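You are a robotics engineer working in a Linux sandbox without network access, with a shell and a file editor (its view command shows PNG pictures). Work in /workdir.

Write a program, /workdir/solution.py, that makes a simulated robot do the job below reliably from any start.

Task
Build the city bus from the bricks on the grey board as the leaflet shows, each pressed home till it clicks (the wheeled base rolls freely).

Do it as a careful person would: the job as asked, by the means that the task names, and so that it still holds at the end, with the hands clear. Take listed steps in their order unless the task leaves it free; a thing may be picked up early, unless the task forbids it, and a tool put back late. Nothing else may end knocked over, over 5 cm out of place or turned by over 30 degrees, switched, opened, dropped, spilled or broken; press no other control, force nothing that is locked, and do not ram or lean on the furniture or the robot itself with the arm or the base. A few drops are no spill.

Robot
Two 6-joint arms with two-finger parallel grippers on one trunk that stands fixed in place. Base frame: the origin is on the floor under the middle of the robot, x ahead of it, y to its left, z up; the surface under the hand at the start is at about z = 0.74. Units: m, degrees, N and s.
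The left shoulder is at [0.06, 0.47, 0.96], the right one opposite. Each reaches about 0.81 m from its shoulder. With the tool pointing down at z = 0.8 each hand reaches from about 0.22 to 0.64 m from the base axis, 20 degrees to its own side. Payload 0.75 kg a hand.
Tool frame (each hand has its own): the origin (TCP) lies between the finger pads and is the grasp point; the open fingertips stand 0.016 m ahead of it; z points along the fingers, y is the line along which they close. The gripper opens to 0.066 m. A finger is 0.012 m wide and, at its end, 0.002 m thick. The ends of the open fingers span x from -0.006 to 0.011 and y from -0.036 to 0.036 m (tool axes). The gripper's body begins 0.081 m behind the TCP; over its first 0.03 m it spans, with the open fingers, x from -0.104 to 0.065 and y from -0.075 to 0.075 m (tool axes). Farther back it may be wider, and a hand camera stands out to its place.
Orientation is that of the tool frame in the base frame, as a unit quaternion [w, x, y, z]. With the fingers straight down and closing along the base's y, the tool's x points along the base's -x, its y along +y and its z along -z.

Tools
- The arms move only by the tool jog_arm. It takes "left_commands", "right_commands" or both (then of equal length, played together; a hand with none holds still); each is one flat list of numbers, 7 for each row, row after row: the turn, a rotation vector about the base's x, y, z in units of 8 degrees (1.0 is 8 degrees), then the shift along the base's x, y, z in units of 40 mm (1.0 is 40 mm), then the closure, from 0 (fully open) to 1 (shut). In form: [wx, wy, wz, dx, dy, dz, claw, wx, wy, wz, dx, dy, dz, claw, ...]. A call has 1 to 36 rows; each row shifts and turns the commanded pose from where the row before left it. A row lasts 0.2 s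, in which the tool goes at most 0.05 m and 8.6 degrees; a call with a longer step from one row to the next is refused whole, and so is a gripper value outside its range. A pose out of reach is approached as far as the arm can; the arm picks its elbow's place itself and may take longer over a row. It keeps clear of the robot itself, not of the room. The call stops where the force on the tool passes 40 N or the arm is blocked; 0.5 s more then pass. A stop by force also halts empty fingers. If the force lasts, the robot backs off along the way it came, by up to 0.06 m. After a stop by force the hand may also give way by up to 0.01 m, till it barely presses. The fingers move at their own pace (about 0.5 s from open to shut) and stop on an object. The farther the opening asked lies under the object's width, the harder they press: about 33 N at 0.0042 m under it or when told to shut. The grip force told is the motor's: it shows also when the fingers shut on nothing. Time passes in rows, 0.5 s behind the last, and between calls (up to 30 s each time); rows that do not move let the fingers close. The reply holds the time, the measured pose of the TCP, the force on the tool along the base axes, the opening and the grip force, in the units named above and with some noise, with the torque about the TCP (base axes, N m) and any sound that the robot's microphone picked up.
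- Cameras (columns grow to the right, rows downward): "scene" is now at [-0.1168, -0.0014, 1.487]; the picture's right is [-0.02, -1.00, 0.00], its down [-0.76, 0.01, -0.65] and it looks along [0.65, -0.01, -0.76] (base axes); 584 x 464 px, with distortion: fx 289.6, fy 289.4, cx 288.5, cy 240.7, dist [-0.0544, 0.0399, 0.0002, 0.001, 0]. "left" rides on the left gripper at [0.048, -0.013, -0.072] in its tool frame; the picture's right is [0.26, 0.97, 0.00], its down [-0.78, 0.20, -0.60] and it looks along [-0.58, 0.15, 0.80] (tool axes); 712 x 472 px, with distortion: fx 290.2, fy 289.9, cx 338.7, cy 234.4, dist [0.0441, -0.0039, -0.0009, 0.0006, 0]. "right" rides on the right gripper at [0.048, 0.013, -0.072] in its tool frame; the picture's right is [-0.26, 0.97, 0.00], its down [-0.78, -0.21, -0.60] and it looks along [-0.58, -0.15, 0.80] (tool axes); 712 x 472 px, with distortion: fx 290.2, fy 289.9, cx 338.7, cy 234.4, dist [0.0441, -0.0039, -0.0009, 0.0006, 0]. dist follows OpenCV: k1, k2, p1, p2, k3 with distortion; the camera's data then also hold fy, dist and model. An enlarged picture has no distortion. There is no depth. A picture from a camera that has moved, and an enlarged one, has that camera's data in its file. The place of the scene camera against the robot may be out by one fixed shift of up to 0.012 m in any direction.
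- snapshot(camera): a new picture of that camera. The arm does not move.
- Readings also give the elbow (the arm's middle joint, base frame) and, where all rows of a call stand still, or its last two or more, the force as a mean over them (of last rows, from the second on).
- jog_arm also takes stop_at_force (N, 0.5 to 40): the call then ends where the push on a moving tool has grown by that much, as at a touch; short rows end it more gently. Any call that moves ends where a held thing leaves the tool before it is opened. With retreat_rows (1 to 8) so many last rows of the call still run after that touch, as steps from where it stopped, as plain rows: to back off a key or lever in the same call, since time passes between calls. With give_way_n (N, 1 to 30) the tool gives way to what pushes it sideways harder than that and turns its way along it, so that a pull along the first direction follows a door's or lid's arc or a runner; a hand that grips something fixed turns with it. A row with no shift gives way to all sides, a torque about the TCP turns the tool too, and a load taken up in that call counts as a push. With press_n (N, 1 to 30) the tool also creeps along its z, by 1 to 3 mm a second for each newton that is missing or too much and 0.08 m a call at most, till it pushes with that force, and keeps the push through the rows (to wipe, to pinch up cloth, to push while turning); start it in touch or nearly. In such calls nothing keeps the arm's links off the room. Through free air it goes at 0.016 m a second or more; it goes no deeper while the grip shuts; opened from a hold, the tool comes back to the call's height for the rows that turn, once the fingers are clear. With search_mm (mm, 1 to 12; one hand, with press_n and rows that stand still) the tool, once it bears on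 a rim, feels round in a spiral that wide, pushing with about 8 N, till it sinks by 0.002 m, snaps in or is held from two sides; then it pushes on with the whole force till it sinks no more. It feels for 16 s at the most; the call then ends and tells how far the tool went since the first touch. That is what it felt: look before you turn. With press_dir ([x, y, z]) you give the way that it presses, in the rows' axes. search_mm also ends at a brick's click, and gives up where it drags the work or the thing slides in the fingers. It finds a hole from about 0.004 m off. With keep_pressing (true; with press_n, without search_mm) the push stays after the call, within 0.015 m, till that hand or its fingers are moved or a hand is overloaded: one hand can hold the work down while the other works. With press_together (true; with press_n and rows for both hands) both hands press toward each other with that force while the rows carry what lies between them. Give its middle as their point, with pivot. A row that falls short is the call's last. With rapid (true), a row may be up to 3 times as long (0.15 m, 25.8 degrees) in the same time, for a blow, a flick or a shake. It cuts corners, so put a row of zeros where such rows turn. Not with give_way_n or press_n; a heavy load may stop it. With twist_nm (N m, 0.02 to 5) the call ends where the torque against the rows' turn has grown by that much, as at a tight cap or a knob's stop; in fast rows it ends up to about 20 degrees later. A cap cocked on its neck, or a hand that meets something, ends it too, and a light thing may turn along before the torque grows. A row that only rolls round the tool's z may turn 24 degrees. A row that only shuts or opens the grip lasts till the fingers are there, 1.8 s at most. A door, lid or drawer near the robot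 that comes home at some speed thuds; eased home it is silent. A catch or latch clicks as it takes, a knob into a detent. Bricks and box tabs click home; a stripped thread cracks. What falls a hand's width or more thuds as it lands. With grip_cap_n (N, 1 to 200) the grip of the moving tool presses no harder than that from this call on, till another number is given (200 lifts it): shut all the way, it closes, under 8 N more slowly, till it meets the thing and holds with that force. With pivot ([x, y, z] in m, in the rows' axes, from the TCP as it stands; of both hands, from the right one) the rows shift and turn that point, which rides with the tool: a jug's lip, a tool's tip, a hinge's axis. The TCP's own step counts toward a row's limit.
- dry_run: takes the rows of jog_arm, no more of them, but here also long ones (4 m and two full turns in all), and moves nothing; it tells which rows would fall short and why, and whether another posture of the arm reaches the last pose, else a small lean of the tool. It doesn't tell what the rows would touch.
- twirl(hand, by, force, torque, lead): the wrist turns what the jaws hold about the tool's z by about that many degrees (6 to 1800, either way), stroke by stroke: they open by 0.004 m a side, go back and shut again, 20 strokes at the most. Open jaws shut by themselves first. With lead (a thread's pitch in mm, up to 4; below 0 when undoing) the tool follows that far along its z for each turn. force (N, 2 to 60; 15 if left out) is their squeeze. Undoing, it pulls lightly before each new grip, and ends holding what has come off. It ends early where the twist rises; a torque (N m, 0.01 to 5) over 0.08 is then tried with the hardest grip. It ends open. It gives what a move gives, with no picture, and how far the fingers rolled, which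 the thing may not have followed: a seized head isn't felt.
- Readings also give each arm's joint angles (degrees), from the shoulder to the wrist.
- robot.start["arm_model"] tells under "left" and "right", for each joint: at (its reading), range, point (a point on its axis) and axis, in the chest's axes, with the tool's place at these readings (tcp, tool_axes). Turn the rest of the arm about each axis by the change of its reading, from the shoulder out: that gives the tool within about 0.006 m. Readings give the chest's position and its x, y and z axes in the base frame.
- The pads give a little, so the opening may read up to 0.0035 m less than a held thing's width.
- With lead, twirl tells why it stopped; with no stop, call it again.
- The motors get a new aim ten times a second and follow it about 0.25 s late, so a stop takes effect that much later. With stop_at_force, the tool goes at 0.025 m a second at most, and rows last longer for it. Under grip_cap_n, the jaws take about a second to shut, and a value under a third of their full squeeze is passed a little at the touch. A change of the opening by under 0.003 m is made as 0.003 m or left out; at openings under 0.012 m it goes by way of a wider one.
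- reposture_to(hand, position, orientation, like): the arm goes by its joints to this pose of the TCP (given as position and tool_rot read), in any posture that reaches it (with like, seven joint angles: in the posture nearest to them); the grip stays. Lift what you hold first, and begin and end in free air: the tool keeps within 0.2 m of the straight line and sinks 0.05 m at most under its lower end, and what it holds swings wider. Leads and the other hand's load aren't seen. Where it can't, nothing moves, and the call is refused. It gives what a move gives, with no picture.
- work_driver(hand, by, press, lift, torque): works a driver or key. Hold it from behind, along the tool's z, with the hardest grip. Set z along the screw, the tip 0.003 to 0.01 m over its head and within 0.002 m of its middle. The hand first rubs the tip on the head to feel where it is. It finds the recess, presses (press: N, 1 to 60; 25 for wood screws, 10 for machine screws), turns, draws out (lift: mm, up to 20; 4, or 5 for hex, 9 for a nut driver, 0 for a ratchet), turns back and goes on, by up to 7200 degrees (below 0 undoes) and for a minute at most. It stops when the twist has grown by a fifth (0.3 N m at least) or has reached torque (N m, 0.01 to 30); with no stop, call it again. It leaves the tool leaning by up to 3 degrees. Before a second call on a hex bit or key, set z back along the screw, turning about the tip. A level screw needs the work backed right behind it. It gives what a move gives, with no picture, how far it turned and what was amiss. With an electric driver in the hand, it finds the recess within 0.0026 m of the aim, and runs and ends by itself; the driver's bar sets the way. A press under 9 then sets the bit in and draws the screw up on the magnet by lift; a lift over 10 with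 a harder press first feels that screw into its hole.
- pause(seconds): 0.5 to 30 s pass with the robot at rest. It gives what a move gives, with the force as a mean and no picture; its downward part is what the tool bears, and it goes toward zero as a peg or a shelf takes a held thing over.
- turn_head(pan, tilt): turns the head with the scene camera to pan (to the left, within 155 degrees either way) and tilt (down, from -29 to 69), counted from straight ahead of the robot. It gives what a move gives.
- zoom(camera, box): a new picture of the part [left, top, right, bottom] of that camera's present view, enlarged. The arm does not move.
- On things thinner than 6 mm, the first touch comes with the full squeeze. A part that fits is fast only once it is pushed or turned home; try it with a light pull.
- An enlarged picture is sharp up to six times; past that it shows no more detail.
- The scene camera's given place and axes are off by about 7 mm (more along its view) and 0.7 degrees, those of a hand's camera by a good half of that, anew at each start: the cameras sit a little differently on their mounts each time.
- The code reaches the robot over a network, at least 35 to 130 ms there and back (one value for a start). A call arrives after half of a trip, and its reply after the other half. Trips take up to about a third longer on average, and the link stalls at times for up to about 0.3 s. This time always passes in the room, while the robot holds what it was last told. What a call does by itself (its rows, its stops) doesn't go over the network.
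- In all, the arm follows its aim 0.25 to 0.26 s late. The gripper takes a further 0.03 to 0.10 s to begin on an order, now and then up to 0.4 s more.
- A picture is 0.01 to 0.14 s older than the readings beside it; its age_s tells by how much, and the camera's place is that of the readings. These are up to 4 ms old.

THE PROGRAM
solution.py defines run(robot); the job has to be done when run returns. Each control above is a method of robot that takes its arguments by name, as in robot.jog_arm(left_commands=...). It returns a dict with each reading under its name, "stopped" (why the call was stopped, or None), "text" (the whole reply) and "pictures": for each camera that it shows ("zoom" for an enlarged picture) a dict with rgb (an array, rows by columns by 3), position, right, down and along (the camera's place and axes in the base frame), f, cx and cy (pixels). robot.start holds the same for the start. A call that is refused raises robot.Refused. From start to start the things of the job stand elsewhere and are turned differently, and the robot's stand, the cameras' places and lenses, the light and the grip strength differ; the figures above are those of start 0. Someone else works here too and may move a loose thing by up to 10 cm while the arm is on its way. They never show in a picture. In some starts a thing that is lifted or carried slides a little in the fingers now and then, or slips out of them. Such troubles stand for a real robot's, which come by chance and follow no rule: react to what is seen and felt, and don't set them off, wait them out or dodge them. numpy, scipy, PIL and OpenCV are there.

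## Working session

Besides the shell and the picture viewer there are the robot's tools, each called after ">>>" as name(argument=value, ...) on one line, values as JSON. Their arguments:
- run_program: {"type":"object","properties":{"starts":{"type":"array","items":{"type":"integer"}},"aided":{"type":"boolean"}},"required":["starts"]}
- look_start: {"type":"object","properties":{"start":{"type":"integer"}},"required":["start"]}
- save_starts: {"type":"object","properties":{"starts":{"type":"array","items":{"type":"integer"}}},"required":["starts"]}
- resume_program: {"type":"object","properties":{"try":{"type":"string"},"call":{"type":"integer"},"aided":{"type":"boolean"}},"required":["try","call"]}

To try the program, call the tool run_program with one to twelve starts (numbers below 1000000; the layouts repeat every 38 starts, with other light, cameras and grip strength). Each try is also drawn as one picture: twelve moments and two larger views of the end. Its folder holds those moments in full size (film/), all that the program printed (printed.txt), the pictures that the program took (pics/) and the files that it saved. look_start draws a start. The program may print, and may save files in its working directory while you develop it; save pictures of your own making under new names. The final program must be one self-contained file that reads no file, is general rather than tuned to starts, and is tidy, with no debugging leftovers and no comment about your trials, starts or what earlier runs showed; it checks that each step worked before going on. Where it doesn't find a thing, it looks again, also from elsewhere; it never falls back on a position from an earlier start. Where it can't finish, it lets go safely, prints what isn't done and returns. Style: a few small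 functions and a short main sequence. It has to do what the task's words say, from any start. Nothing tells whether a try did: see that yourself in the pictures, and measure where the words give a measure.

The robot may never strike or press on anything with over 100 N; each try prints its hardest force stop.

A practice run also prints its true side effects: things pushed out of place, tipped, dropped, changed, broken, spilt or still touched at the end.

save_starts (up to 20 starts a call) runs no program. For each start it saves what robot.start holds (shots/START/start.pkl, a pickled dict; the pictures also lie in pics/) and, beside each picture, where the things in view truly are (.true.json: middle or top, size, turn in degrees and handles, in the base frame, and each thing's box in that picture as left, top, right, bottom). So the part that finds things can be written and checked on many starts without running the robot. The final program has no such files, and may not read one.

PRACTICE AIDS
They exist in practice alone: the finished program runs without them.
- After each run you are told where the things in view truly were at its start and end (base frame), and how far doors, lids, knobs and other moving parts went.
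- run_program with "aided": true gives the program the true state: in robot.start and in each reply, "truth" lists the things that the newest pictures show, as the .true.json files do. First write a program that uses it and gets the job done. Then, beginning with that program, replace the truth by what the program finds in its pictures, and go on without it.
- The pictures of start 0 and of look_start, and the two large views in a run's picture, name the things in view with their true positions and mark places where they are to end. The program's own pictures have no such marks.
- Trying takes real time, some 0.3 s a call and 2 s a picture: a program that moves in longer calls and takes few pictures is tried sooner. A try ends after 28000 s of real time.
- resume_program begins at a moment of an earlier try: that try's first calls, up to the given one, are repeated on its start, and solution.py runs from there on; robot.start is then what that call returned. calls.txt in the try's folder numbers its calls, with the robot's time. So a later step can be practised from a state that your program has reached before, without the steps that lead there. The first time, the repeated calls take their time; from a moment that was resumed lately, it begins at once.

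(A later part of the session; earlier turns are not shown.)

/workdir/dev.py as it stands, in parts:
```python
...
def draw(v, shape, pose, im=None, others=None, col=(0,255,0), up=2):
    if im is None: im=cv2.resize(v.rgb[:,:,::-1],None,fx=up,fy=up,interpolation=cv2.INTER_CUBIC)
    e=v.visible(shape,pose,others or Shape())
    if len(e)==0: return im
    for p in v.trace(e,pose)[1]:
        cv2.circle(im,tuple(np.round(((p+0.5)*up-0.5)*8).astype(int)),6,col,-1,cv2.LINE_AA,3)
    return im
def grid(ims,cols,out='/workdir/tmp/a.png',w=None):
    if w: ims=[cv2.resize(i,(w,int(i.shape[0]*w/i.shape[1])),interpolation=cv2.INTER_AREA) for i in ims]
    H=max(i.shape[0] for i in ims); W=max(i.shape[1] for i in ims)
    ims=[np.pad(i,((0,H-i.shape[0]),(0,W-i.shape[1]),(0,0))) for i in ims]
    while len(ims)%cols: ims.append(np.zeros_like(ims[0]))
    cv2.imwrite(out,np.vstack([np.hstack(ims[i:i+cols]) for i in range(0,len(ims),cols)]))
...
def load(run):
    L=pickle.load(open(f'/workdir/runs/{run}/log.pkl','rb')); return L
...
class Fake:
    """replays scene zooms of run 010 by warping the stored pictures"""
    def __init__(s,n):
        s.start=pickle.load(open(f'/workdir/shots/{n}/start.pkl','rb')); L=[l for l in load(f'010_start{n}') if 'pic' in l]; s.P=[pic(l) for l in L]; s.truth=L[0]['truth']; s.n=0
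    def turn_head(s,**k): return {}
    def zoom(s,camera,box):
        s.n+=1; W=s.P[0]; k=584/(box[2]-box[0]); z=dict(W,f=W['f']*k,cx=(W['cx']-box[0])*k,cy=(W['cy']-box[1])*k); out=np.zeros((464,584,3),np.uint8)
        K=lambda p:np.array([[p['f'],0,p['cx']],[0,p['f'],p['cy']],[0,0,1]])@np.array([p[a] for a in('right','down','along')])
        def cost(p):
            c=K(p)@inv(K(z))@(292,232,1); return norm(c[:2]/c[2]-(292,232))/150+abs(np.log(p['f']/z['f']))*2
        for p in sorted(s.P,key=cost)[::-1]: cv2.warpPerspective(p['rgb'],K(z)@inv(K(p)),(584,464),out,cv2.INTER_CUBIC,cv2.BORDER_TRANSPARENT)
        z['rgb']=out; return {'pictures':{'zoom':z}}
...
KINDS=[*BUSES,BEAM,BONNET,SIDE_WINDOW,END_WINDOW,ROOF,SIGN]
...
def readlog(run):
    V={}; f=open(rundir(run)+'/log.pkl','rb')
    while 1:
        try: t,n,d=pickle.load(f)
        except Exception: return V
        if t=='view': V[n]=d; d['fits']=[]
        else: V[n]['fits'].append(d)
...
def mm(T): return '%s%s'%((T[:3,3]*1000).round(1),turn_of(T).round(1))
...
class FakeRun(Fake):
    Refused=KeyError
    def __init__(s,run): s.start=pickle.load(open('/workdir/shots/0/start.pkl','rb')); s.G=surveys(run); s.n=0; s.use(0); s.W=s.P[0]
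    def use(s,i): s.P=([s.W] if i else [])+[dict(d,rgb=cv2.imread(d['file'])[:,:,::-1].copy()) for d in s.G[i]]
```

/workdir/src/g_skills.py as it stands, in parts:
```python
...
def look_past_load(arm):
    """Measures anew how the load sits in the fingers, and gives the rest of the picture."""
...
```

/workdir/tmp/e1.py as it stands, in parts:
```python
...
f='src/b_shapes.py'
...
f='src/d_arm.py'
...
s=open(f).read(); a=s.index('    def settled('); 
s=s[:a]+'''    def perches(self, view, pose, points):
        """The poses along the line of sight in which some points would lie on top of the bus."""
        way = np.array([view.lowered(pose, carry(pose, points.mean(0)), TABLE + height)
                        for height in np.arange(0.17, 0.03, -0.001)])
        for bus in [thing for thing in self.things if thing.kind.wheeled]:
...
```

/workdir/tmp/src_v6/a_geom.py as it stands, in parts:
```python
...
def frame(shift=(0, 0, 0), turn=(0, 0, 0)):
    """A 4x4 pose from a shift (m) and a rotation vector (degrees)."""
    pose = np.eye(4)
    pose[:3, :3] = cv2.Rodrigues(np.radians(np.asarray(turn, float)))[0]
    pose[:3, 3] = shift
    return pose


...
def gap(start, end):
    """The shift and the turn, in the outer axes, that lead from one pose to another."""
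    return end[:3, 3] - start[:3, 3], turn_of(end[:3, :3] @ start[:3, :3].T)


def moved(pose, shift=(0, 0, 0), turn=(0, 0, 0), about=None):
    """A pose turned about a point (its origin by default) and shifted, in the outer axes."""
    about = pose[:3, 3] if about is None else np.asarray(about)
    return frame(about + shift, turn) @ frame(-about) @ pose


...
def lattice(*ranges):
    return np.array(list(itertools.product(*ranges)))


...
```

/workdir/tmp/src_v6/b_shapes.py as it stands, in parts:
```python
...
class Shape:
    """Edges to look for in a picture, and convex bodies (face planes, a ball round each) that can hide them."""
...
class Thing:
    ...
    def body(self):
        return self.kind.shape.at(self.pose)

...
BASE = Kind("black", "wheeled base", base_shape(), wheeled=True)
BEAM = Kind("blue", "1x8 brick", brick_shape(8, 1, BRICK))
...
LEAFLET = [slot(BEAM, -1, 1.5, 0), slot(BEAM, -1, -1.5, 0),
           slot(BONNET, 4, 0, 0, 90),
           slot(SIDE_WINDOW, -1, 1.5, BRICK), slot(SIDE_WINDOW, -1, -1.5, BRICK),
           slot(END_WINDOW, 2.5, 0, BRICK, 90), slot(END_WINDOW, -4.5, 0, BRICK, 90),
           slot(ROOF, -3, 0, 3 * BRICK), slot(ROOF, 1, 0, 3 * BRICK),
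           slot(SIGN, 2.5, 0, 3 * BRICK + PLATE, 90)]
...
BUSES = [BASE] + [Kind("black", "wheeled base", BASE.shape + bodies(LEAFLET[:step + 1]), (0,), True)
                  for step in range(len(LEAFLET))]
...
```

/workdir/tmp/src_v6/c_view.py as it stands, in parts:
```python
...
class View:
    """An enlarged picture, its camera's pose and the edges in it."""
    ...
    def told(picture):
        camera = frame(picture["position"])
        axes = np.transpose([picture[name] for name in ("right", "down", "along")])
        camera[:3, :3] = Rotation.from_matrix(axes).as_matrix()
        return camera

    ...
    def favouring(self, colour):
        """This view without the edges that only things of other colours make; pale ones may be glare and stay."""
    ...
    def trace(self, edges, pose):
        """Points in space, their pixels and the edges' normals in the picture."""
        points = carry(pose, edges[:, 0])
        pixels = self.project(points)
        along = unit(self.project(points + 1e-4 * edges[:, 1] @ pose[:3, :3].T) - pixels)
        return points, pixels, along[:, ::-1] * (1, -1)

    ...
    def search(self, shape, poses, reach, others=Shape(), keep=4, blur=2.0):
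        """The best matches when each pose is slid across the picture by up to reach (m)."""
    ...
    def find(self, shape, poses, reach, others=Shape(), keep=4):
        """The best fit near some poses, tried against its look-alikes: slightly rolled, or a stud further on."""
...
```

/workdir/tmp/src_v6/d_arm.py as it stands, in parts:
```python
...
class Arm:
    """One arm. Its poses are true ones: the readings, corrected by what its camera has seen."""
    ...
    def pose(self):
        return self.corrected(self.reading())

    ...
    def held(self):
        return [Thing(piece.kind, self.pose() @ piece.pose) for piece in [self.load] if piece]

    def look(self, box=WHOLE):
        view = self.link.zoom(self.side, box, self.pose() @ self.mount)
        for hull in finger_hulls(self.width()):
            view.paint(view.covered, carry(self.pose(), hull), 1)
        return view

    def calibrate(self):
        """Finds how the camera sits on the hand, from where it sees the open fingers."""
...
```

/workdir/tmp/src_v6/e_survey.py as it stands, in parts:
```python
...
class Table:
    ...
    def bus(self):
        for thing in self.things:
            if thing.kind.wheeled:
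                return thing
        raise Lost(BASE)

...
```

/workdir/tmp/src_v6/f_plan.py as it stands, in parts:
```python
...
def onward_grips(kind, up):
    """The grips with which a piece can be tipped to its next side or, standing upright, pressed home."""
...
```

```bash
cd /workdir && cat > tmp/off.py <<'E'
# offline hand views of clean runs
exec(open('dev.py').read())
def raw(run,n):
    d=json.load(open(f'runs/{run}/pics/%03d_zoom.json'%n)); return {'pictures':{'zoom':dict(d,rgb=cv2.imread(f'runs/{run}/pics/%03d_zoom.png'%n)[:,:,::-1].copy())}}
def hand(run,side='right'):
    class L:
        start=pickle.load(open('shots/0/start.pkl','rb')); n=2 if side=='right' else 4
        def zoom(s,c,box=None,pose=None): return View(raw(run,s.n),pose)
    a=Arm(L(),side); a.told=a.mount; a.calibrate(); a.run=run; return a
def at(a,n,w):
    a.link.n=n; P=View.told(raw(a.run,n)['pictures']['zoom'])@inv(a.told); a.reading=lambda:P; a.width=lambda:w
def wide(view,kind,pose,others=Shape()): return view.find(kind.shape,[moved(pose,r*Z,y*Z) for r,y in lattice((0,-.012,.012),(0,-4,4))],.05,others)
E
cat > tmp/t51.py <<'E'
exec(open('tmp/off.py').read())
a=hand('028_start31'); bus=frame((.508,-.288,.746),92*Z); ims=[]
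g=[g for g in onward_grips(BEAM,Z)]; a.load=Thing(BEAM,inv(g[0].pose))
for n in (82,84,86,89,91,94,98,100,102,104,108,118,121,131,134,141,144,151,154,160,164,170,174,180):
    at(a,n,.0148); v=look_past_load(a); f=wide(v,BASE,bus) if n==82 else v.find(BASE.shape,[bus],.01); d=inv(bus)@f.pose; bus=f.pose
    p=a.held()[0]; s=min((bus@LEAFLET[0].pose@frame(turn=t*Z) for t in(0,180)),key=lambda s:norm(gap(s,p.pose)[1]))
    print(n,'%.2f'%f.score,mm(d),'misfit',mm(inv(s)@p.pose),'hold',mm(a.load.pose@g[0].pose))
a.load=None
for n in (184,194,220,222,224,428):
    at(a,n,.03*(n==184)); v=a.look(); f=wide(v,BUSES[1],bus); bus=f.pose; p=Thing(BEAM,bus@LEAFLET[0].pose)
    u=v.find(BASE.shape,[bus],.01,p.body()); q=v.favouring('blue').find(BEAM.shape,[p.pose],.008,BASE.shape.at(u.pose))
    print(n,'%.2f base %.2f beam %.2f'%(f.score,u.score,q.score),mm(inv(u.pose@LEAFLET[0].pose)@q.pose)); ims.append(draw(v,BUSES[1].shape,bus))
grid(ims[1:5],2,w=900)
E
python tmp/t51.py | sed -E 's/  +/ /g; s/\[ /[/g; s/ \]/]/g'
```

```text
82 0.60 [5.7 -4.4 3.][1. -3.7 -4.1] misfit [51.3 -0.2 47.2][3. -0.8 -0.9] hold [-0.7 -0.1 1.1][-0.3 -0.7 -0.1]
84 0.66 [-4. 2.8 -2.9][0.2 0. -0.1] misfit [-1.3 -0.2 8.1][4.8 -1.1 0.] hold [-0.6 0. 0.7][2.8 -0.2 0.2]
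86 0.66 [1.5 0.1 0.8][0.3 -0.1 0.2] misfit [1.4 -0. 9.2][1.3 0. -0.2] hold [-0.7 0.1 0.9][3.9 -0.4 0.2]
89 0.66 [0.5 -0.1 0.2][0. -0. 0.] misfit [0.5 0.4 11.4][1.8 0.1 -0.] hold [-0.7 0.3 0.9][5.9 -0.4 0.2]
91 0.65 [0.4 -0.1 -0.2][-0. -0. 0.] misfit [0.3 -0.5 11.7][-1.5 -0.2 0.1] hold [-0.7 0.1 0.9][4.3 -0.4 0.1]
94 0.65 [-1.1 -0.4 -0.1][-0.1 0.1 -0.1] misfit [-1.3 -0.6 4.6][-0.4 -0.1 -0.] hold [-0.7 0.1 0.9][4. -0.1 0.2]
98 0.65 [-0.2 0.4 0.5][0. -0. 0.] misfit [-2.2 -1.3 9.4][-0.8 0.1 -0.] hold [-0.8 0.1 0.9][3.8 -0.1 0.1]
100 0.61 [4. -2.7 2.3][-0.6 -0.3 0.3] misfit [47.7 -2.5 50.5][-3.5 0.5 -0.3] hold [-0.8 -0.2 1.2][0.8 -0.4 0.2]
102 0.66 [-4.8 2.7 -2.6][0.6 0.4 -0.3] misfit [-2.5 -0.4 10.9][3.9 0.3 0.3] hold [-0.7 0.2 1.][4.9 -0.2 0.1]
104 0.65 [1. 0.1 0.1][0. -0.2 0.1] misfit [0.8 -0.4 12.6][-0.6 -0.5 -0.] hold [-0.7 0.1 0.9][4. -0.1 0.1]
108 0.67 [-0.1 -0.6 -0.1][-0.1 0.1 -0.] misfit [0.6 0.8 4.5][1.7 0. -0.2] hold [-0.7 0.3 0.9][5.6 0.1 0.1]
118 0.65 [0.4 0.5 0.2][0. -0.1 0.1] misfit [1.2 0.2 11.6][0.9 -0.1 -0.3] hold [-0.8 0.2 0.9][5.3 0.1 0.1]
121 0.66 [0.6 -0.5 -0.1][0. 0.1 -0.2] misfit [0.4 0. 4.6][0.4 0. 0.1] hold [-0.8 0.2 0.9][5.3 0.3 0.2]
131 0.65 [0.5 0.3 0.][-0. -0.1 0.1] misfit [1. -0.8 10.7][-0.5 -0.1 -0.2] hold [-0.8 0. 0.9][3.8 0.4 0.1]
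134 0.66 [0.7 -0.2 -0.1][0.1 0.2 -0.1] misfit [-0.6 0.8 4.3][0.2 0.1 -0.4] hold [-0.9 0.1 1.][5. 0.6 0.2]
141 0.67 [-0.6 -0.3 -0.2][-0. -0.1 0.] misfit [-0.8 0.5 4.3][0.7 0.1 -0.4] hold [-1. 0.3 0.5][5.6 0.5 -0.]
144 0.66 [0.9 0.3 0.4][0. -0. -0.1] misfit [-0.8 -0.1 9.8][0.2 0. -0.1] hold [-0.9 0.3 0.2][5.3 0.6 -0.1]
151 0.67 [-0.1 0.3 -0.1][-0.1 -0. 0.1] misfit [-0.2 0.3 13.2][0.2 -0.1 0.] hold [-0.9 -0. 1.6][3.5 0.8 0.]
154 0.67 [0.9 -0.4 -0.3][0. 0.1 -0.2] misfit [-1.2 0.4 4.6][0.3 -0.2 -0.3] hold [-1.1 -0. 1.5][3.4 1.6 0.2]
160 0.65 [-1. -0.4 0.1][0.1 -0. 0.] misfit [-1.3 0.3 4.3][2.2 -0.2 -0.2] hold [-1.1 0.4 0.8][5.2 1.8 -0.1]
164 0.66 [0.5 0.7 0.3][0.1 -0. 0.1] misfit [-2. 0.3 8.8][2.3 -0.3 -0.4] hold [-1.1 0.4 0.6][5.4 1.7 -0.1]
170 0.66 [0.6 -0.2 0.2][-0.2 -0. -0.] misfit [0.2 -0.7 12.2][1.2 0.2 -0.3] hold [-1.2 0.3 0.7][5.2 1.7 -0.1]
174 0.68 [0.4 -0.3 -0.][-0. -0. 0.] misfit [0.7 0.5 4.4][0.6 -0. -0.] hold [-1.2 0.3 0.7][5.3 2. -0.2]
180 0.67 [-1.1 0.1 -0.4][0. 0.1 0.] misfit [0.7 0.3 4.4][0.3 -0.1 0.] hold [-1.2 0.4 0.2][5.1 2. -0.2]
184 0.51 base 0.62 beam 0.70 [0.1 0.1 4.1][-14.6 0.1 0.]
194 0.50 base 0.60 beam 0.69 [0. 0.7 4.][-13.6 -0.1 -0.1]
220 0.52 base 0.59 beam 0.76 [0.3 -0.7 4.3][-14.7 0.3 0.1]
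222 0.48 base 0.63 beam 0.73 [-0.1 0.9 4.][-13.9 -0.3 -0.3]
224 0.50 base 0.64 beam 0.71 [-0.2 0.9 4.1][-13.7 -0.3 -0.2]
428 0.49 base 0.65 beam 0.71 [-0.3 0.9 4.1][-13.7 -0.2 -0.1]
```

```bash
cd /workdir; cat > tmp/t52.py <<'E'
exec(open('dev.py').read())
import re
for run in sys.argv[1:]:
    tx=open(f'runs/{run}/trace.txt').read()
    m=re.search(r'calib right \[(.*?)\]\[(.*?)\]',tx); mount=frame(np.array(m[1].split(),float)/1000,np.array(m[2].split(),float))
    V=readlog(run); ev=[(int(a),b) for a,b in re.findall(r'\[(\d+)\]   (attach|let_go|press)\n',tx)]
    for (a,e),(b,_) in zip(ev,ev[1:]):
        if e!='attach': continue
        out=[]; k=None
        for n in range(a,b+1):
            if n in V:
                fs=[f for f in V[n]['fits'] if f['kind']>10]
                if not fs: continue
                f=fs[0]; k=KINDS[f['kind']]; tool=V[n]['camera']@inv(mount); h=inv(tool)@f['pose']
                t=min((t for t in V[n]['truth'] if 'tilt' in t and k.colour in t['name']),key=lambda t:norm(t['centre']-f['pose'][:3,3]))
                out.append('%.1f'%np.degrees(np.arcsin(h[1,2]))); last=t['tilt']
        if k is BEAM: print(run[:3],run[9:],' '.join(out[:16]),'| true tilt',last)
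E
python tmp/t52.py $(cd runs; ls -d 016_* 020_* 024_*)
```

```text
016 0 36.5 36.7 36.2 36.3 36.3 | true tilt 1
016 0 36.6 36.4 36.8 36.9 | true tilt 0
016 10 36.4 36.5 36.7 36.6 36.5 | true tilt 0
016 10 36.1 36.2 36.2 36.3 | true tilt 1
016 11 36.7 37.1 37.0 37.0 | true tilt 0
016 11 37.0 37.1 37.2 37.2 | true tilt 0
016 12 37.1 37.1 36.8 37.1 36.9 36.5 | true tilt 1
016 12 34.1 34.5 34.1 34.7 37.5 37.7 39.9 40.2 42.8 42.5 42.0 | true tilt 178
016 12 34.9 35.1 36.7 37.8 37.9 39.9 39.9 42.2 42.1 | true tilt 177
016 12 37.2 37.3 | true tilt 164
016 19 36.8 36.9 36.9 37.0 36.8 | true tilt 1
016 19 36.3 36.2 36.3 36.2 | true tilt 0
016 2 36.8 36.9 36.9 36.8 36.9 37.0 36.7 | true tilt 0
016 2 36.6 36.9 36.9 37.0 36.8 | true tilt 1
020 1 36.9 37.1 37.1 37.3 37.3 37.3 37.2 36.9 37.2 37.1 37.0 37.1 37.4 37.0 | true tilt 0
020 1 36.8 36.6 36.7 36.4 | true tilt 0
020 13 36.6 36.5 36.2 36.1 35.7 | true tilt 2
020 13 36.5 36.6 37.3 37.4 37.5 37.3 37.4 37.3 | true tilt 0
020 16 36.3 36.2 36.2 36.4 36.3 35.9 36.2 36.1 35.8 36.1 36.2 36.0 | true tilt 0
020 16 35.9 36.1 36.1 36.2 | true tilt 1
020 17 35.8 35.9 36.4 36.5 | true tilt 0
020 17 35.9 35.7 36.2 36.0 35.6 36.1 35.8 35.3 35.8 35.2 34.6 35.0 35.0 | true tilt 0
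020 3 36.1 35.8 37.2 36.6 36.4 | true tilt 0
020 3 35.8 36.4 37.2 37.1 36.5 37.8 37.2 37.2 | true tilt 0
020 5 36.2 36.1 35.8 35.7 35.6 | true tilt 2
020 5 36.4 36.6 37.5 37.7 | true tilt 0
020 7 36.7 36.9 36.8 37.1 37.1 37.3 37.1 37.0 37.0 36.8 | true tilt 0
020 7 36.7 36.7 36.9 37.0 36.9 37.0 37.2 37.0 37.2 37.3 | true tilt 0
024 14 -0.4 0.6 0.7 1.2 | true tilt 1
024 14 -0.1 -0.2 -0.8 -0.2 -0.3 | true tilt 0
024 20 0.2 0.3 0.6 0.7 -0.9 -0.6 -0.6 -0.7 0.2 -1.2 -0.8 -1.1 -0.2 | true tilt 1
024 20 -0.3 -0.7 0.1 -0.2 | true tilt 1
024 21 -0.1 -0.0 -0.3 -0.2 0.1 0.2 -0.1 -0.0 0.1 0.3 | true tilt 1
024 21 0.1 -0.1 -0.0 0.1 | true tilt 1
024 23 -0.8 0.5 0.6 0.4 0.5 0.4 | true tilt 1
024 23 0.2 0.4 0.1 0.1 0.2 | true tilt 0
024 24 -0.2 -0.1 -0.0 0.0 0.4 | true tilt 0
024 24 -0.3 -0.4 -0.4 -0.4 -0.3 | true tilt 0
```

```bash
cd /workdir && sed -i "s/if k is BEAM: print(run\[:3\],run\[9:\],/if k and k is not BEAM: print(run[9:],str(k)[4:7]+k.name[:3],/; s/out\[:16\]/out[:9]/; s/| true tilt/|/" tmp/t52.py && python tmp/t52.py $(cd runs; ls -d 024_* 023_start25 023_start20) | sort -k2,2 -s | awk '{k=$2; $2=""; a[k]=a[k] "  ;" $0} END{for(k in a) print k, a[k]}'
```

```text
yel1x2   ;25  -0.0 -0.2 -1.4 -0.6 -1.4 -0.5 -0.5 -0.9 | 1  ;14  -0.0 -1.2 -0.8 -0.7 | 1  ;21  -0.1 -0.0 -0.4 -0.3 -0.3 -0.0 -0.3 -0.4 -0.4 | 1  ;24  -1.0 -1.1 -1.1 -1.6 | 1
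red4x4   ;20  0.1 | 0  ;20  -0.0 -0.2 -0.1 -0.1 -0.1 | 1  ;25  -0.2 -0.2 -0.1 -0.2 | 0  ;25  0.0 | 0  ;25  0.1 0.0 0.1 0.1 0.1 | 0  ;14  -0.0 -0.0 -0.0 -0.0 -0.0 -0.1 -0.1 -0.1 -0.1 | 1  ;14  -0.2 -0.2 -0.2 -0.2 -0.1 -0.1 -0.1 -0.2 -0.1 | 0  ;20  0.0 -0.2 -0.1 -0.2 -0.2 | 1  ;21  0.0 0.0 0.1 0.1 0.2 0.2 0.2 0.2 0.9 | 0  ;21  -0.0 -0.4 -0.4 -0.3 -0.3 -0.3 -0.3 -0.2 -0.2 | 0  ;24  0.0 -0.0 -0.0 0.0 -0.3 -0.3 -0.3 -0.3 -0.3 | 0  ;24  0.1 0.2 0.2 0.2 0.2 | 1
yelwin   ;20  2.5 2.5 2.5 2.3 2.2 2.3 2.1 1.5 1.8 | 1  ;20  0.3 -0.5 0.1 -0.3 -0.5 -1.1 -1.1 -0.6 | 2  ;25  0.2 0.0 -0.1 0.2 | 0  ;25  -0.7 -0.3 -0.3 -0.1 | 0  ;14  1.6 -0.7 -1.2 -1.1 -1.2 -0.9 -1.0 -1.2 -1.1 | 0  ;14  2.3 2.7 2.5 2.4 2.3 2.2 | 0  ;20  1.4 1.4 1.7 1.7 0.6 | 0  ;20  0.9 1.3 -0.1 1.0 0.2 | 1  ;21  -0.8 -1.1 -1.2 -1.0 | 1  ;21  1.1 0.6 0.3 1.3 1.4 1.7 1.3 1.3 | 1  ;24  -1.3 -1.6 -1.8 -1.2 | 0  ;24  0.6 -0.2 -0.2 -0.2 | 1
redslo   ;20  -0.3 -0.3 -0.1 -0.1 -0.1 -0.2 -0.2 -0.1 -0.0 | 0  ;25  -0.5 -0.9 -0.8 -0.6 -0.6 -0.7 -0.6 -0.6 -0.6 | 1  ;25  -0.2 -0.6 -0.6 -0.6 -0.2 -0.3 -0.4 -0.3 -0.0 | 0  ;14  -0.4 -0.3 -0.3 -0.2 -0.2 -0.3 -0.3 -0.2 -0.2 | 1  ;20  0.0 -0.0 -0.0 0.0 0.1 0.1 0.2 0.3 0.3 | 0  ;21  0.1 -0.2 -0.1 -0.3 -0.0 | 1  ;24  -0.5 -0.2 -0.2 -0.3 | 1
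whiwin   ;20  -0.1 -0.4 -0.5 -0.6 -1.0 -0.7 -1.0 -1.0 -1.1 | 1  ;20  -0.1 -0.0 -0.0 -0.5 -0.6 -0.5 -0.4 -0.4 | 1  ;25  -0.2 -0.4 -0.2 -0.2 | 1  ;25  -1.7 -2.3 -2.1 -2.0 | 1  ;14  1.1 1.1 1.1 1.1 0.3 0.2 -0.1 0.1 0.2 | 1  ;14  0.3 0.1 0.2 -0.1 -0.1 0.1 -0.5 -0.5 -0.5 | 1  ;20  0.2 0.5 0.1 -0.1 -0.3 -0.3 -0.2 -0.4 -0.4 | 1  ;20  1.1 1.3 1.3 1.3 | 1  ;21  -0.7 -1.1 -1.2 -1.3 -1.2 -1.7 -1.2 -1.1 | 1  ;21  1.3 1.1 1.0 0.9 | 0  ;24  1.2 0.5 0.5 0.5 0.3 | 0  ;24  -0.9 -1.0 -0.9 -0.8 -0.5 | 1
```

```bash
cd /workdir; wc -l src/*; cat mk.sh
```

```text
   86 src/a_geom.py
  234 src/b_shapes.py
  188 src/c_view.py
  206 src/d_arm.py
  199 src/e_survey.py
  271 src/f_plan.py
  235 src/g_skills.py
  143 src/h_main.py
 1562 total
#!/bin/bash
cd /workdir; cat src/*.py "$@" > solution.py; python -c "exec(open('/workdir/solution.py').read())" && wc -l solution.py; rm -f trace.txt log.pkl
```

```bash
cd /workdir; cat src/g_skills.py src/h_main.py
```

```text
# ---------------------------------------------------------------- handling

def travel(arm, table, goal):
    """Moves to a pose, lifting the hand and its load no higher than the things on the way require."""
    start, boxes = arm.pose(), [box_of(thing) for thing in table.things + [table.board]]
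    points = np.vstack([hand_points(arm.width())]
                       + [carry(arm.load.pose, box_points(piece.kind)) for piece in arm.held()])
    for level in np.arange(min(start[2, 3], goal[2, 3]), TABLE + 0.3, 0.01):
        ends = [moved(pose, max(level - pose[2, 3], 0) * Z) for pose in (start, goal)]
        way = arm.corrected(arm.between(*arm.angles(np.array(ends)), np.linspace(0, 1, 25)))
        if clearances(way, points, boxes).min() > 0.018:
            break
    arm.go(*[end for end, pose in zip(ends, (start, goal)) if end[2, 3] > pose[2, 3] + 0.002], goal, learn=False)


def locate(view, table, thing, reach, guesses=(), share=0.9):
    """A thing's pose in a hand's picture, near where it is thought to be; at least a share of it must show."""
    fit = view.find(thing.kind.shape, [thing.pose, *guesses], reach, bodies(table.besides(thing)))
    shift, turn = gap(thing.pose, fit.pose)
    if fit.score < share * FOUND or norm(shift) > reach + 0.01 or norm(turn) > 13:
        raise Setback(f"{thing.kind} is not where it was")
    return fit.pose


def look_past_load(arm):
    """Measures anew how the load sits in the fingers, and gives the rest of the picture."""
    view = arm.look()
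    for piece in arm.held():
        part = view.favouring(piece.kind.colour)
        fit = part.find(piece.kind.shape, [piece.pose], 0.008)
        if fit.score < FOUND + 0.1:
            tool = arm.pose() @ frame(TIP - 0.004 * Z)
            swung = [moved(piece.pose, turn=angle * tool[:3, 1], about=tool[:3, 3]) for angle in range(-90, 91, 6)]
            fit = max(fit, part.find(piece.kind.shape, swung, 0.015, keep=8))
        if fit.score < FOUND - 0.1:
            raise Setback(f"{piece.kind} has shifted in the fingers")
        arm.load.pose = inv(arm.pose()) @ fit.pose
        view.paint(view.covered, carry(fit.pose, 1.03 * piece.kind.shape.points), 1)
    return view


def sight(arm, table, thing, share=0.9):
    """Finds a thing from afar with the hand's camera and takes the arm's bearings from it."""
    reach, arm.doubt = arm.doubt, UNSURE
    guesses = [moved(thing.pose, rise * Z, yaw * Z) for rise, yaw in lattice((-0.012, 0, 0.012), (-4, 0, 4))]
    top = frame(thing.kind.shape.box()[0] + uppermost(thing.pose) * thing.kind.shape.box()[1] / 2)
    seen = locate(look_past_load(arm), table, thing, reach, guesses, share)
    arm.anchor(seen @ top, thing.pose @ top, (0.4, 0.4, 1))
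    arm.doubt = SURE


def watch(arm, table, thing):
    """Follows a thing from close by."""
    thing.pose = locate(look_past_load(arm), table, thing, 0.01)


def hover(arm, table, thing, aim, offset):
    """Comes to rest at an offset from an aim, which follows what the camera sees."""
    for _ in range(4):
        arm.come(moved(aim(), offset))
        watch(arm, table, thing)
        shift, turn = gap(arm.pose(), moved(aim(), offset))
        if norm(shift * (1, 1, 0.6)) < 0.0016 and norm(turn) < 1.5:
            return


def pick(arm, table, piece, grip):
    """Lowers the fingers round a piece, shuts them and lifts it."""
    def aim():
        return piece.pose @ grip.pose

    arm.claw = 1 - grip.opening() / OPEN
    surveyed, up = piece.pose, piece.pose[:3, :3] @ grip.side
    way = up * (((piece.body().points - carry(aim(), TIP)) @ up).max() + 0.006)
    travel(arm, table, standoff(moved(aim(), way - 0.02 * Z)))
    sight(arm, table, piece)
    for nudge in (0, 0, 0.0008, -0.0008, 0.0014, -0.0014):
        hover(arm, table, piece, aim, way)
        arm.come(aim() @ frame(nudge * Y), way, learn=False)
        watch(arm, table, piece)
        if all(abs(gap(aim(), arm.pose())[0]) < (0.004, 0.004, grip.depth / 5)):
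            break
    else:
        raise Setback(f"the fingers do not get round {piece.kind}")
    arm.grip(0)
    if abs(arm.width() - grip.width) > 0.005:
        raise Setback(f"the fingers missed {piece.kind}")
    arm.load = Thing(piece.kind, inv(arm.pose()) @ piece.pose)
    arm.anchor(piece.pose, surveyed, 0.7)
    piece.pose = surveyed
    table.things.remove(piece)
    arm.go(moved(arm.pose(), 0.028 * Z))
    look_past_load(arm)


def let_go(arm, table, opening):
    """Opens the fingers without any push on the load, and draws them off it."""
    with suppress(Setback):
        arm.push(0)
    table.things += arm.held()
    arm.load = None
    arm.grip(opening)
    arm.go(moved(arm.pose(), 0.03 * Z))


def put(arm, table, place, opening):
    """Lowers the load to a place until the table bears it."""
    tool = place @ inv(arm.load.pose)
    travel(arm, table, moved(tool, 0.035 * Z))
    arm.go(moved(tool, 0.018 * Z))
    with suppress(Setback):
        look_past_load(arm)
    tool = place @ inv(arm.load.pose)
    for height in np.arange(0.006, -0.025, -0.004):
        before = arm.pose()[2, 3]
        arm.go(moved(tool, height * Z), learn=False)
        if arm.touches() or arm.pose()[2, 3] > max(before - 0.0015, tool[2, 3] + height + 0.003):
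            break
    let_go(arm, table, opening)


def line_up(arm, table, aim, offset):
    """Hovers over the bus after a look at its end, because along its middle one stud looks like the next."""
    bus = table.bus()
    for _ in range(3):
        lengthwise, _, _, ahead = (inv(bus.pose) @ aim())[0]
        travel(arm, table, moved(aim(), 0.05 * Z + (0.06 - ahead * lengthwise) * lengthwise * bus.pose[:3, 0]))
        sight(arm, table, bus)
        sighted = bus.pose
        hover(arm, table, bus, aim, offset)
        if abs((inv(sighted) @ bus.pose)[0, 3]) < 0.4 * PITCH:
            return
    raise Setback("the bus does not stand still")


def misfit(piece, place):
    """How far the points of a piece's underside are from where they would be in a place."""
    underside = box_points(piece.kind) * (1, 1, 0)
    return carry(piece.pose, underside) - carry(place, underside)


def press(arm, clicks, limit):
    """Pushes ever harder until so many bricks sit home, or the hand has sunk further than the studs are high."""
    floor = arm.pose()[2, 3] - STUD_HEIGHT
    with suppress(Setback):
        for force in (12, 17, 22, 26, 30, 33, 36, 40):
            if arm.link.clicks < clicks and force <= limit and arm.pose()[2, 3] > floor:
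                arm.push(force)


def try_seat(arm, table, seat, leeway, clicks):
    """Presses the load on if it has caught the studs and nothing has popped. If it does not sink and then lifts off
    freely, this tells how far aside it stood; in any doubt it stays on the bus, which might else be torn away."""
    def errors():
        watch(arm, table, table.bus())
        return misfit(arm.held()[0], table.bus().pose @ seat)

    landed = arm.pose()
    try:
        arm.push(6)
        before = errors()
        excess = max(norm(before[:, :2], axis=1).max() - 0.0012, before[:, 2].mean() - arm.load.kind.caught)
        if excess < leeway and arm.link.clicks >= clicks:
            press(arm, table.steps + 1, arm.load.kind.bears)
            if arm.link.clicks > table.steps or norm(errors(), axis=1).mean() < 0.003 + 3 * leeway:
                return None
        arm.push(0)
        arm.go(moved(landed, 0.006 * Z), learn=False)
        if errors()[:, 2].min() > STUD_HEIGHT and arm.link.clicks <= table.steps:
            return before.mean(0) * (1, 1, 0)
    except Setback:
        if arm.width() < EMPTY:
            raise
    arm.go(landed, learn=False)
    return None


def attach(arm, table, grip):
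    """Sets the load on its studs, anew as long as it lands on their tops, and presses it on."""
    def aim():
        slide = arm.load.pose @ grip.pose
        if norm(carry(slide, TIP) - TIP) > 0.009 or norm(turn_of(slide)) > 9:
            raise Setback(f"{step.kind} sits askew in the fingers")
        return bus.pose @ seat @ inv(arm.load.pose)

    bus, step, nudge, clicks = table.bus(), LEAFLET[table.steps], 0, arm.link.clicks
    _, seat = min(seatings(arm, bus.pose, step, inv(arm.load.pose)), key=lambda seating: seating[0])
    clear_of_neighbour = 0.003 * bus.pose[:3, 0] * (step.kind in (BONNET, ROOF))
    for attempt in range(12):
        line_up(arm, table, aim, 0.012 * Z + clear_of_neighbour)
        if arm.link.clicks < clicks:
            raise Setback(f"a piece has popped loose under {step.kind}")
        arm.come(moved(aim(), 0.001 * Z + nudge), learn=False)
        if (aside := try_seat(arm, table, seat, 0.0001 * attempt, clicks)) is None:
            break
        nudge = 0.0006 * (attempt > 2) * frame(turn=137 * attempt * Z)[:3, 0] - 0.4 * aside
    else:
        raise Setback(f"{step.kind} does not go onto its studs")
    table.count(1)
    arm.load = None
    let_go(arm, table, grip.opening())
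    watch(arm, table, bus)


def tamp(arm, table, spot):
    """Presses with the shut fingertips on the top of the bus over a spot, unless higher pieces are in the way or
    the bus would rear."""
    def aim():
        return bus.pose @ tools[costs.argmin()]

    bus, tops = table.bus(), {step: step.body().points[:, 2].max() for step in LEAFLET[:table.steps]}
    level = max(tops[step] for step in tops if clearances(frame()[None], [spot], [box_of(step, Z)]) < 0)
    tools = frame((*spot[:2], level)) @ np.array(facing(Z)) @ DOWN @ frame(-TIP)
    higher = [box_of(step) for step in tops if tops[step] > level + PLAY]
    costs = arm.strain(bus.pose @ tools) + crowding(clearances(tools, hand_points(0), higher), 0.001)
    if costs.min() < HOPELESS / 2 and level > max(tops.values()) - 0.022 and abs(spot[0]) < AXLE - 0.005:
        arm.claw = 1
        line_up(arm, table, aim, 0.012 * Z)
        arm.come(moved(aim(), -0.003 * Z), 0.015 * Z, learn=False)
        arm.push(6)
        press(arm, table.steps, 40)
        let_go(arm, table, 0)


def check_last(arm, table):
    """Takes the last step back unless its piece is seen to have sunk onto its studs."""
    bus, step, view = table.bus(), LEAFLET[table.steps - 1], arm.look()
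    bus.pose = locate(view, table, bus, 0.01)
    under, piece = Thing(BUSES[table.steps - 1], bus.pose), parts(bus)[-1]
    under.pose = view.refine(under.kind.shape, bus.pose, piece.body()).pose
    fit = view.favouring(step.kind.colour).find(step.kind.shape, [piece.pose], 0.008, under.body())
    errors = misfit(Thing(step.kind, fit.pose), under.pose @ step.pose)
    if fit.score < FOUND - 0.1 or norm(errors, axis=1).mean() > 0.003:
        table.count(-1)
        raise Setback(f"{step.kind} lies loose")


# ---------------------------------------------------------------- the job

MOST_MOVES, MOST_SETBACKS = 60, 16


def withdraw(arm, table):
    """Parks the arm; if its way there fails, it first rises straight up."""
    try:
        travel(arm, table, arm.corrected(arm.home))
    except Setback:
        with suppress(Setback):
            arm.play([moved(arm.aim, rise * Z) for rise in np.arange(0.01, 0.11, 0.01)])
    arm.park()


@contextmanager
def outing(arm, table, refuge=None, opening=OPEN):
    """Whatever happens inside, the arm ends empty and parked; a load that is left over goes to the refuge."""
    try:
        yield
    finally:
        with suppress(Setback):
            if arm.load and arm.width() > EMPTY:
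                put(arm, table, refuge, opening)
        with suppress(Setback):
            if arm.claw == 1:
                let_go(arm, table, min(opening, arm.width() + 0.016))
        withdraw(arm, table)


def look_into_bus(arm, table):
    """Looks down on the bus for what is missing or seems to lie on it, which the head sees only in part."""
    bus = table.bus()
    fallen = [piece for piece in table.besides(bus) if apart(piece, bus) < 0]
    table.things = [thing for thing in table.things if thing not in fallen]
    for tool in sorted(bus.pose @ facing(Z) @ frame((-0.04, 0, 0.22)) @ DOWN, key=arm.strain)[:2]:
        if table.missing() and arm.strain(tool) < HOPELESS:
            with suppress(Setback), outing(arm, table):
                arm.claw = 0
                travel(arm, table, tool)
                sight(arm, table, bus, share=0.6)
                table.survey(Gaze(arm.look))
    table.things += [piece for piece in fallen if piece.kind in table.missing()]


def look_for(arms, table, kind):
    """Looks over the table with the hands' cameras, from one place after another, while a thing is missing."""
    for side, ahead in lattice((-0.3, 0.3, 0.05), (0.02, -0.12)):
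        if kind in table.missing():
            arm = min(arms, key=lambda arm: abs(arm.shoulder[1] - side))
            with outing(arm, table):
                arm.claw = 0
                travel(arm, table, frame((table.board.pose[0, 3] + ahead - 0.08 * (side == 0.05), side, 0.96)) @ DOWN)
                table.survey(Gaze(arm.look))


def look_around(arms, table):
    """Surveys the table with the head's camera and, where that leaves something open, with those of the hands."""
    table.survey(table.head, table.things)
    look_for(arms, table, BUSES[table.steps])
    look_into_bus(arms[0], table)
    if table.steps < len(LEAFLET):
        look_for(arms, table, LEAFLET[table.steps].kind)


def firm_up(arm, table):
    """Presses the last piece in the middle and at its ends, then the earlier ones, until every one has clicked."""
    def tamps(step, ends):
        reach, aside = min(PITCH, step.kind.shape.box()[1][0] / 4), PITCH / 3 * (step.kind is BONNET)
        return [partial(tamp, spot=carry(step.pose, (end * reach, aside, 0))) for end in ends]

    *earlier, last = LEAFLET[:table.steps]
    chores = tamps(last, (0, 1, -1)) + [check_last]
    with outing(arm, table):
        for chore in itertools.chain(chores, *(tamps(step, (1, -1)) for step in reversed(earlier))):
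            if arm.link.clicks < table.steps:
                chore(arm, table)


def carry_out(move, table):
    """Makes one move; after a setback, the things that it concerned have to be found afresh."""
    arm, opening, tool = move.arm, move.grip.opening(), move.piece.pose @ move.grip.pose
    refuge = move.place if move.piece.body().points[:, 2].min() > TABLE + BRICK else move.piece.pose
    try:
        with outing(arm, table, refuge, opening):
            pick(arm, table, move.piece, move.grip)
            if move.place is None:
                attach(arm, table, move.grip)
            else:
                put(arm, table, move.place, opening)
                table.detours[table.steps, move.piece.kind] += 1
    except Setback:
        arm.mishaps.append(tool)
        table.things = [thing for thing in table.things if thing.kind.colour not in (move.piece.kind.colour, "black")]
        raise


def build(arms, table):
    """Works through the leaflet, looking anew before each move."""
    setbacks, firmed = {}, None
    for turn in range(MOST_MOVES):
        try:
            look_around(arms, table)
            if table.link.clicks < table.steps and firmed != (table.link.clicks, table.steps):
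                firm_up(arms[0], table)
                firmed = table.link.clicks, table.steps
            elif table.steps < len(LEAFLET):
                carry_out(next_move(arms, table), table)
            else:
                return
        except Setback as setback:
            print(f"Setback: {setback}.")
            setbacks[turn] = setback.weight
            if sum(setbacks.values()) >= MOST_SETBACKS:
                return
            if turn - 1 in setbacks:
                for arm in arms:
                    arm.forget()


def report(table):
    faults = [f"{step.kind} is not on the bus" for step in LEAFLET[table.steps:]]
    if table.link.clicks < table.steps:
        faults.append(f"{table.steps - table.link.clicks} of the pieces on the bus did not click home")
    if BUSES[table.steps] in table.missing():
        faults.append("the bus is not seen standing as built")
    print(f"Not done: {'; '.join(faults)}." if faults else "The bus is built, and every piece has clicked home.")


def run(robot):
    link = Link(robot)
    arms, table = [Arm(link, side) for side in ("right", "left")], Table(link)
    try:
        for arm in arms:
            arm.park()
            arm.calibrate()
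        table.find_board()
        build(arms, table)
    except Setback as setback:
        print(f"Setback: {setback}.")
    report(table)
```

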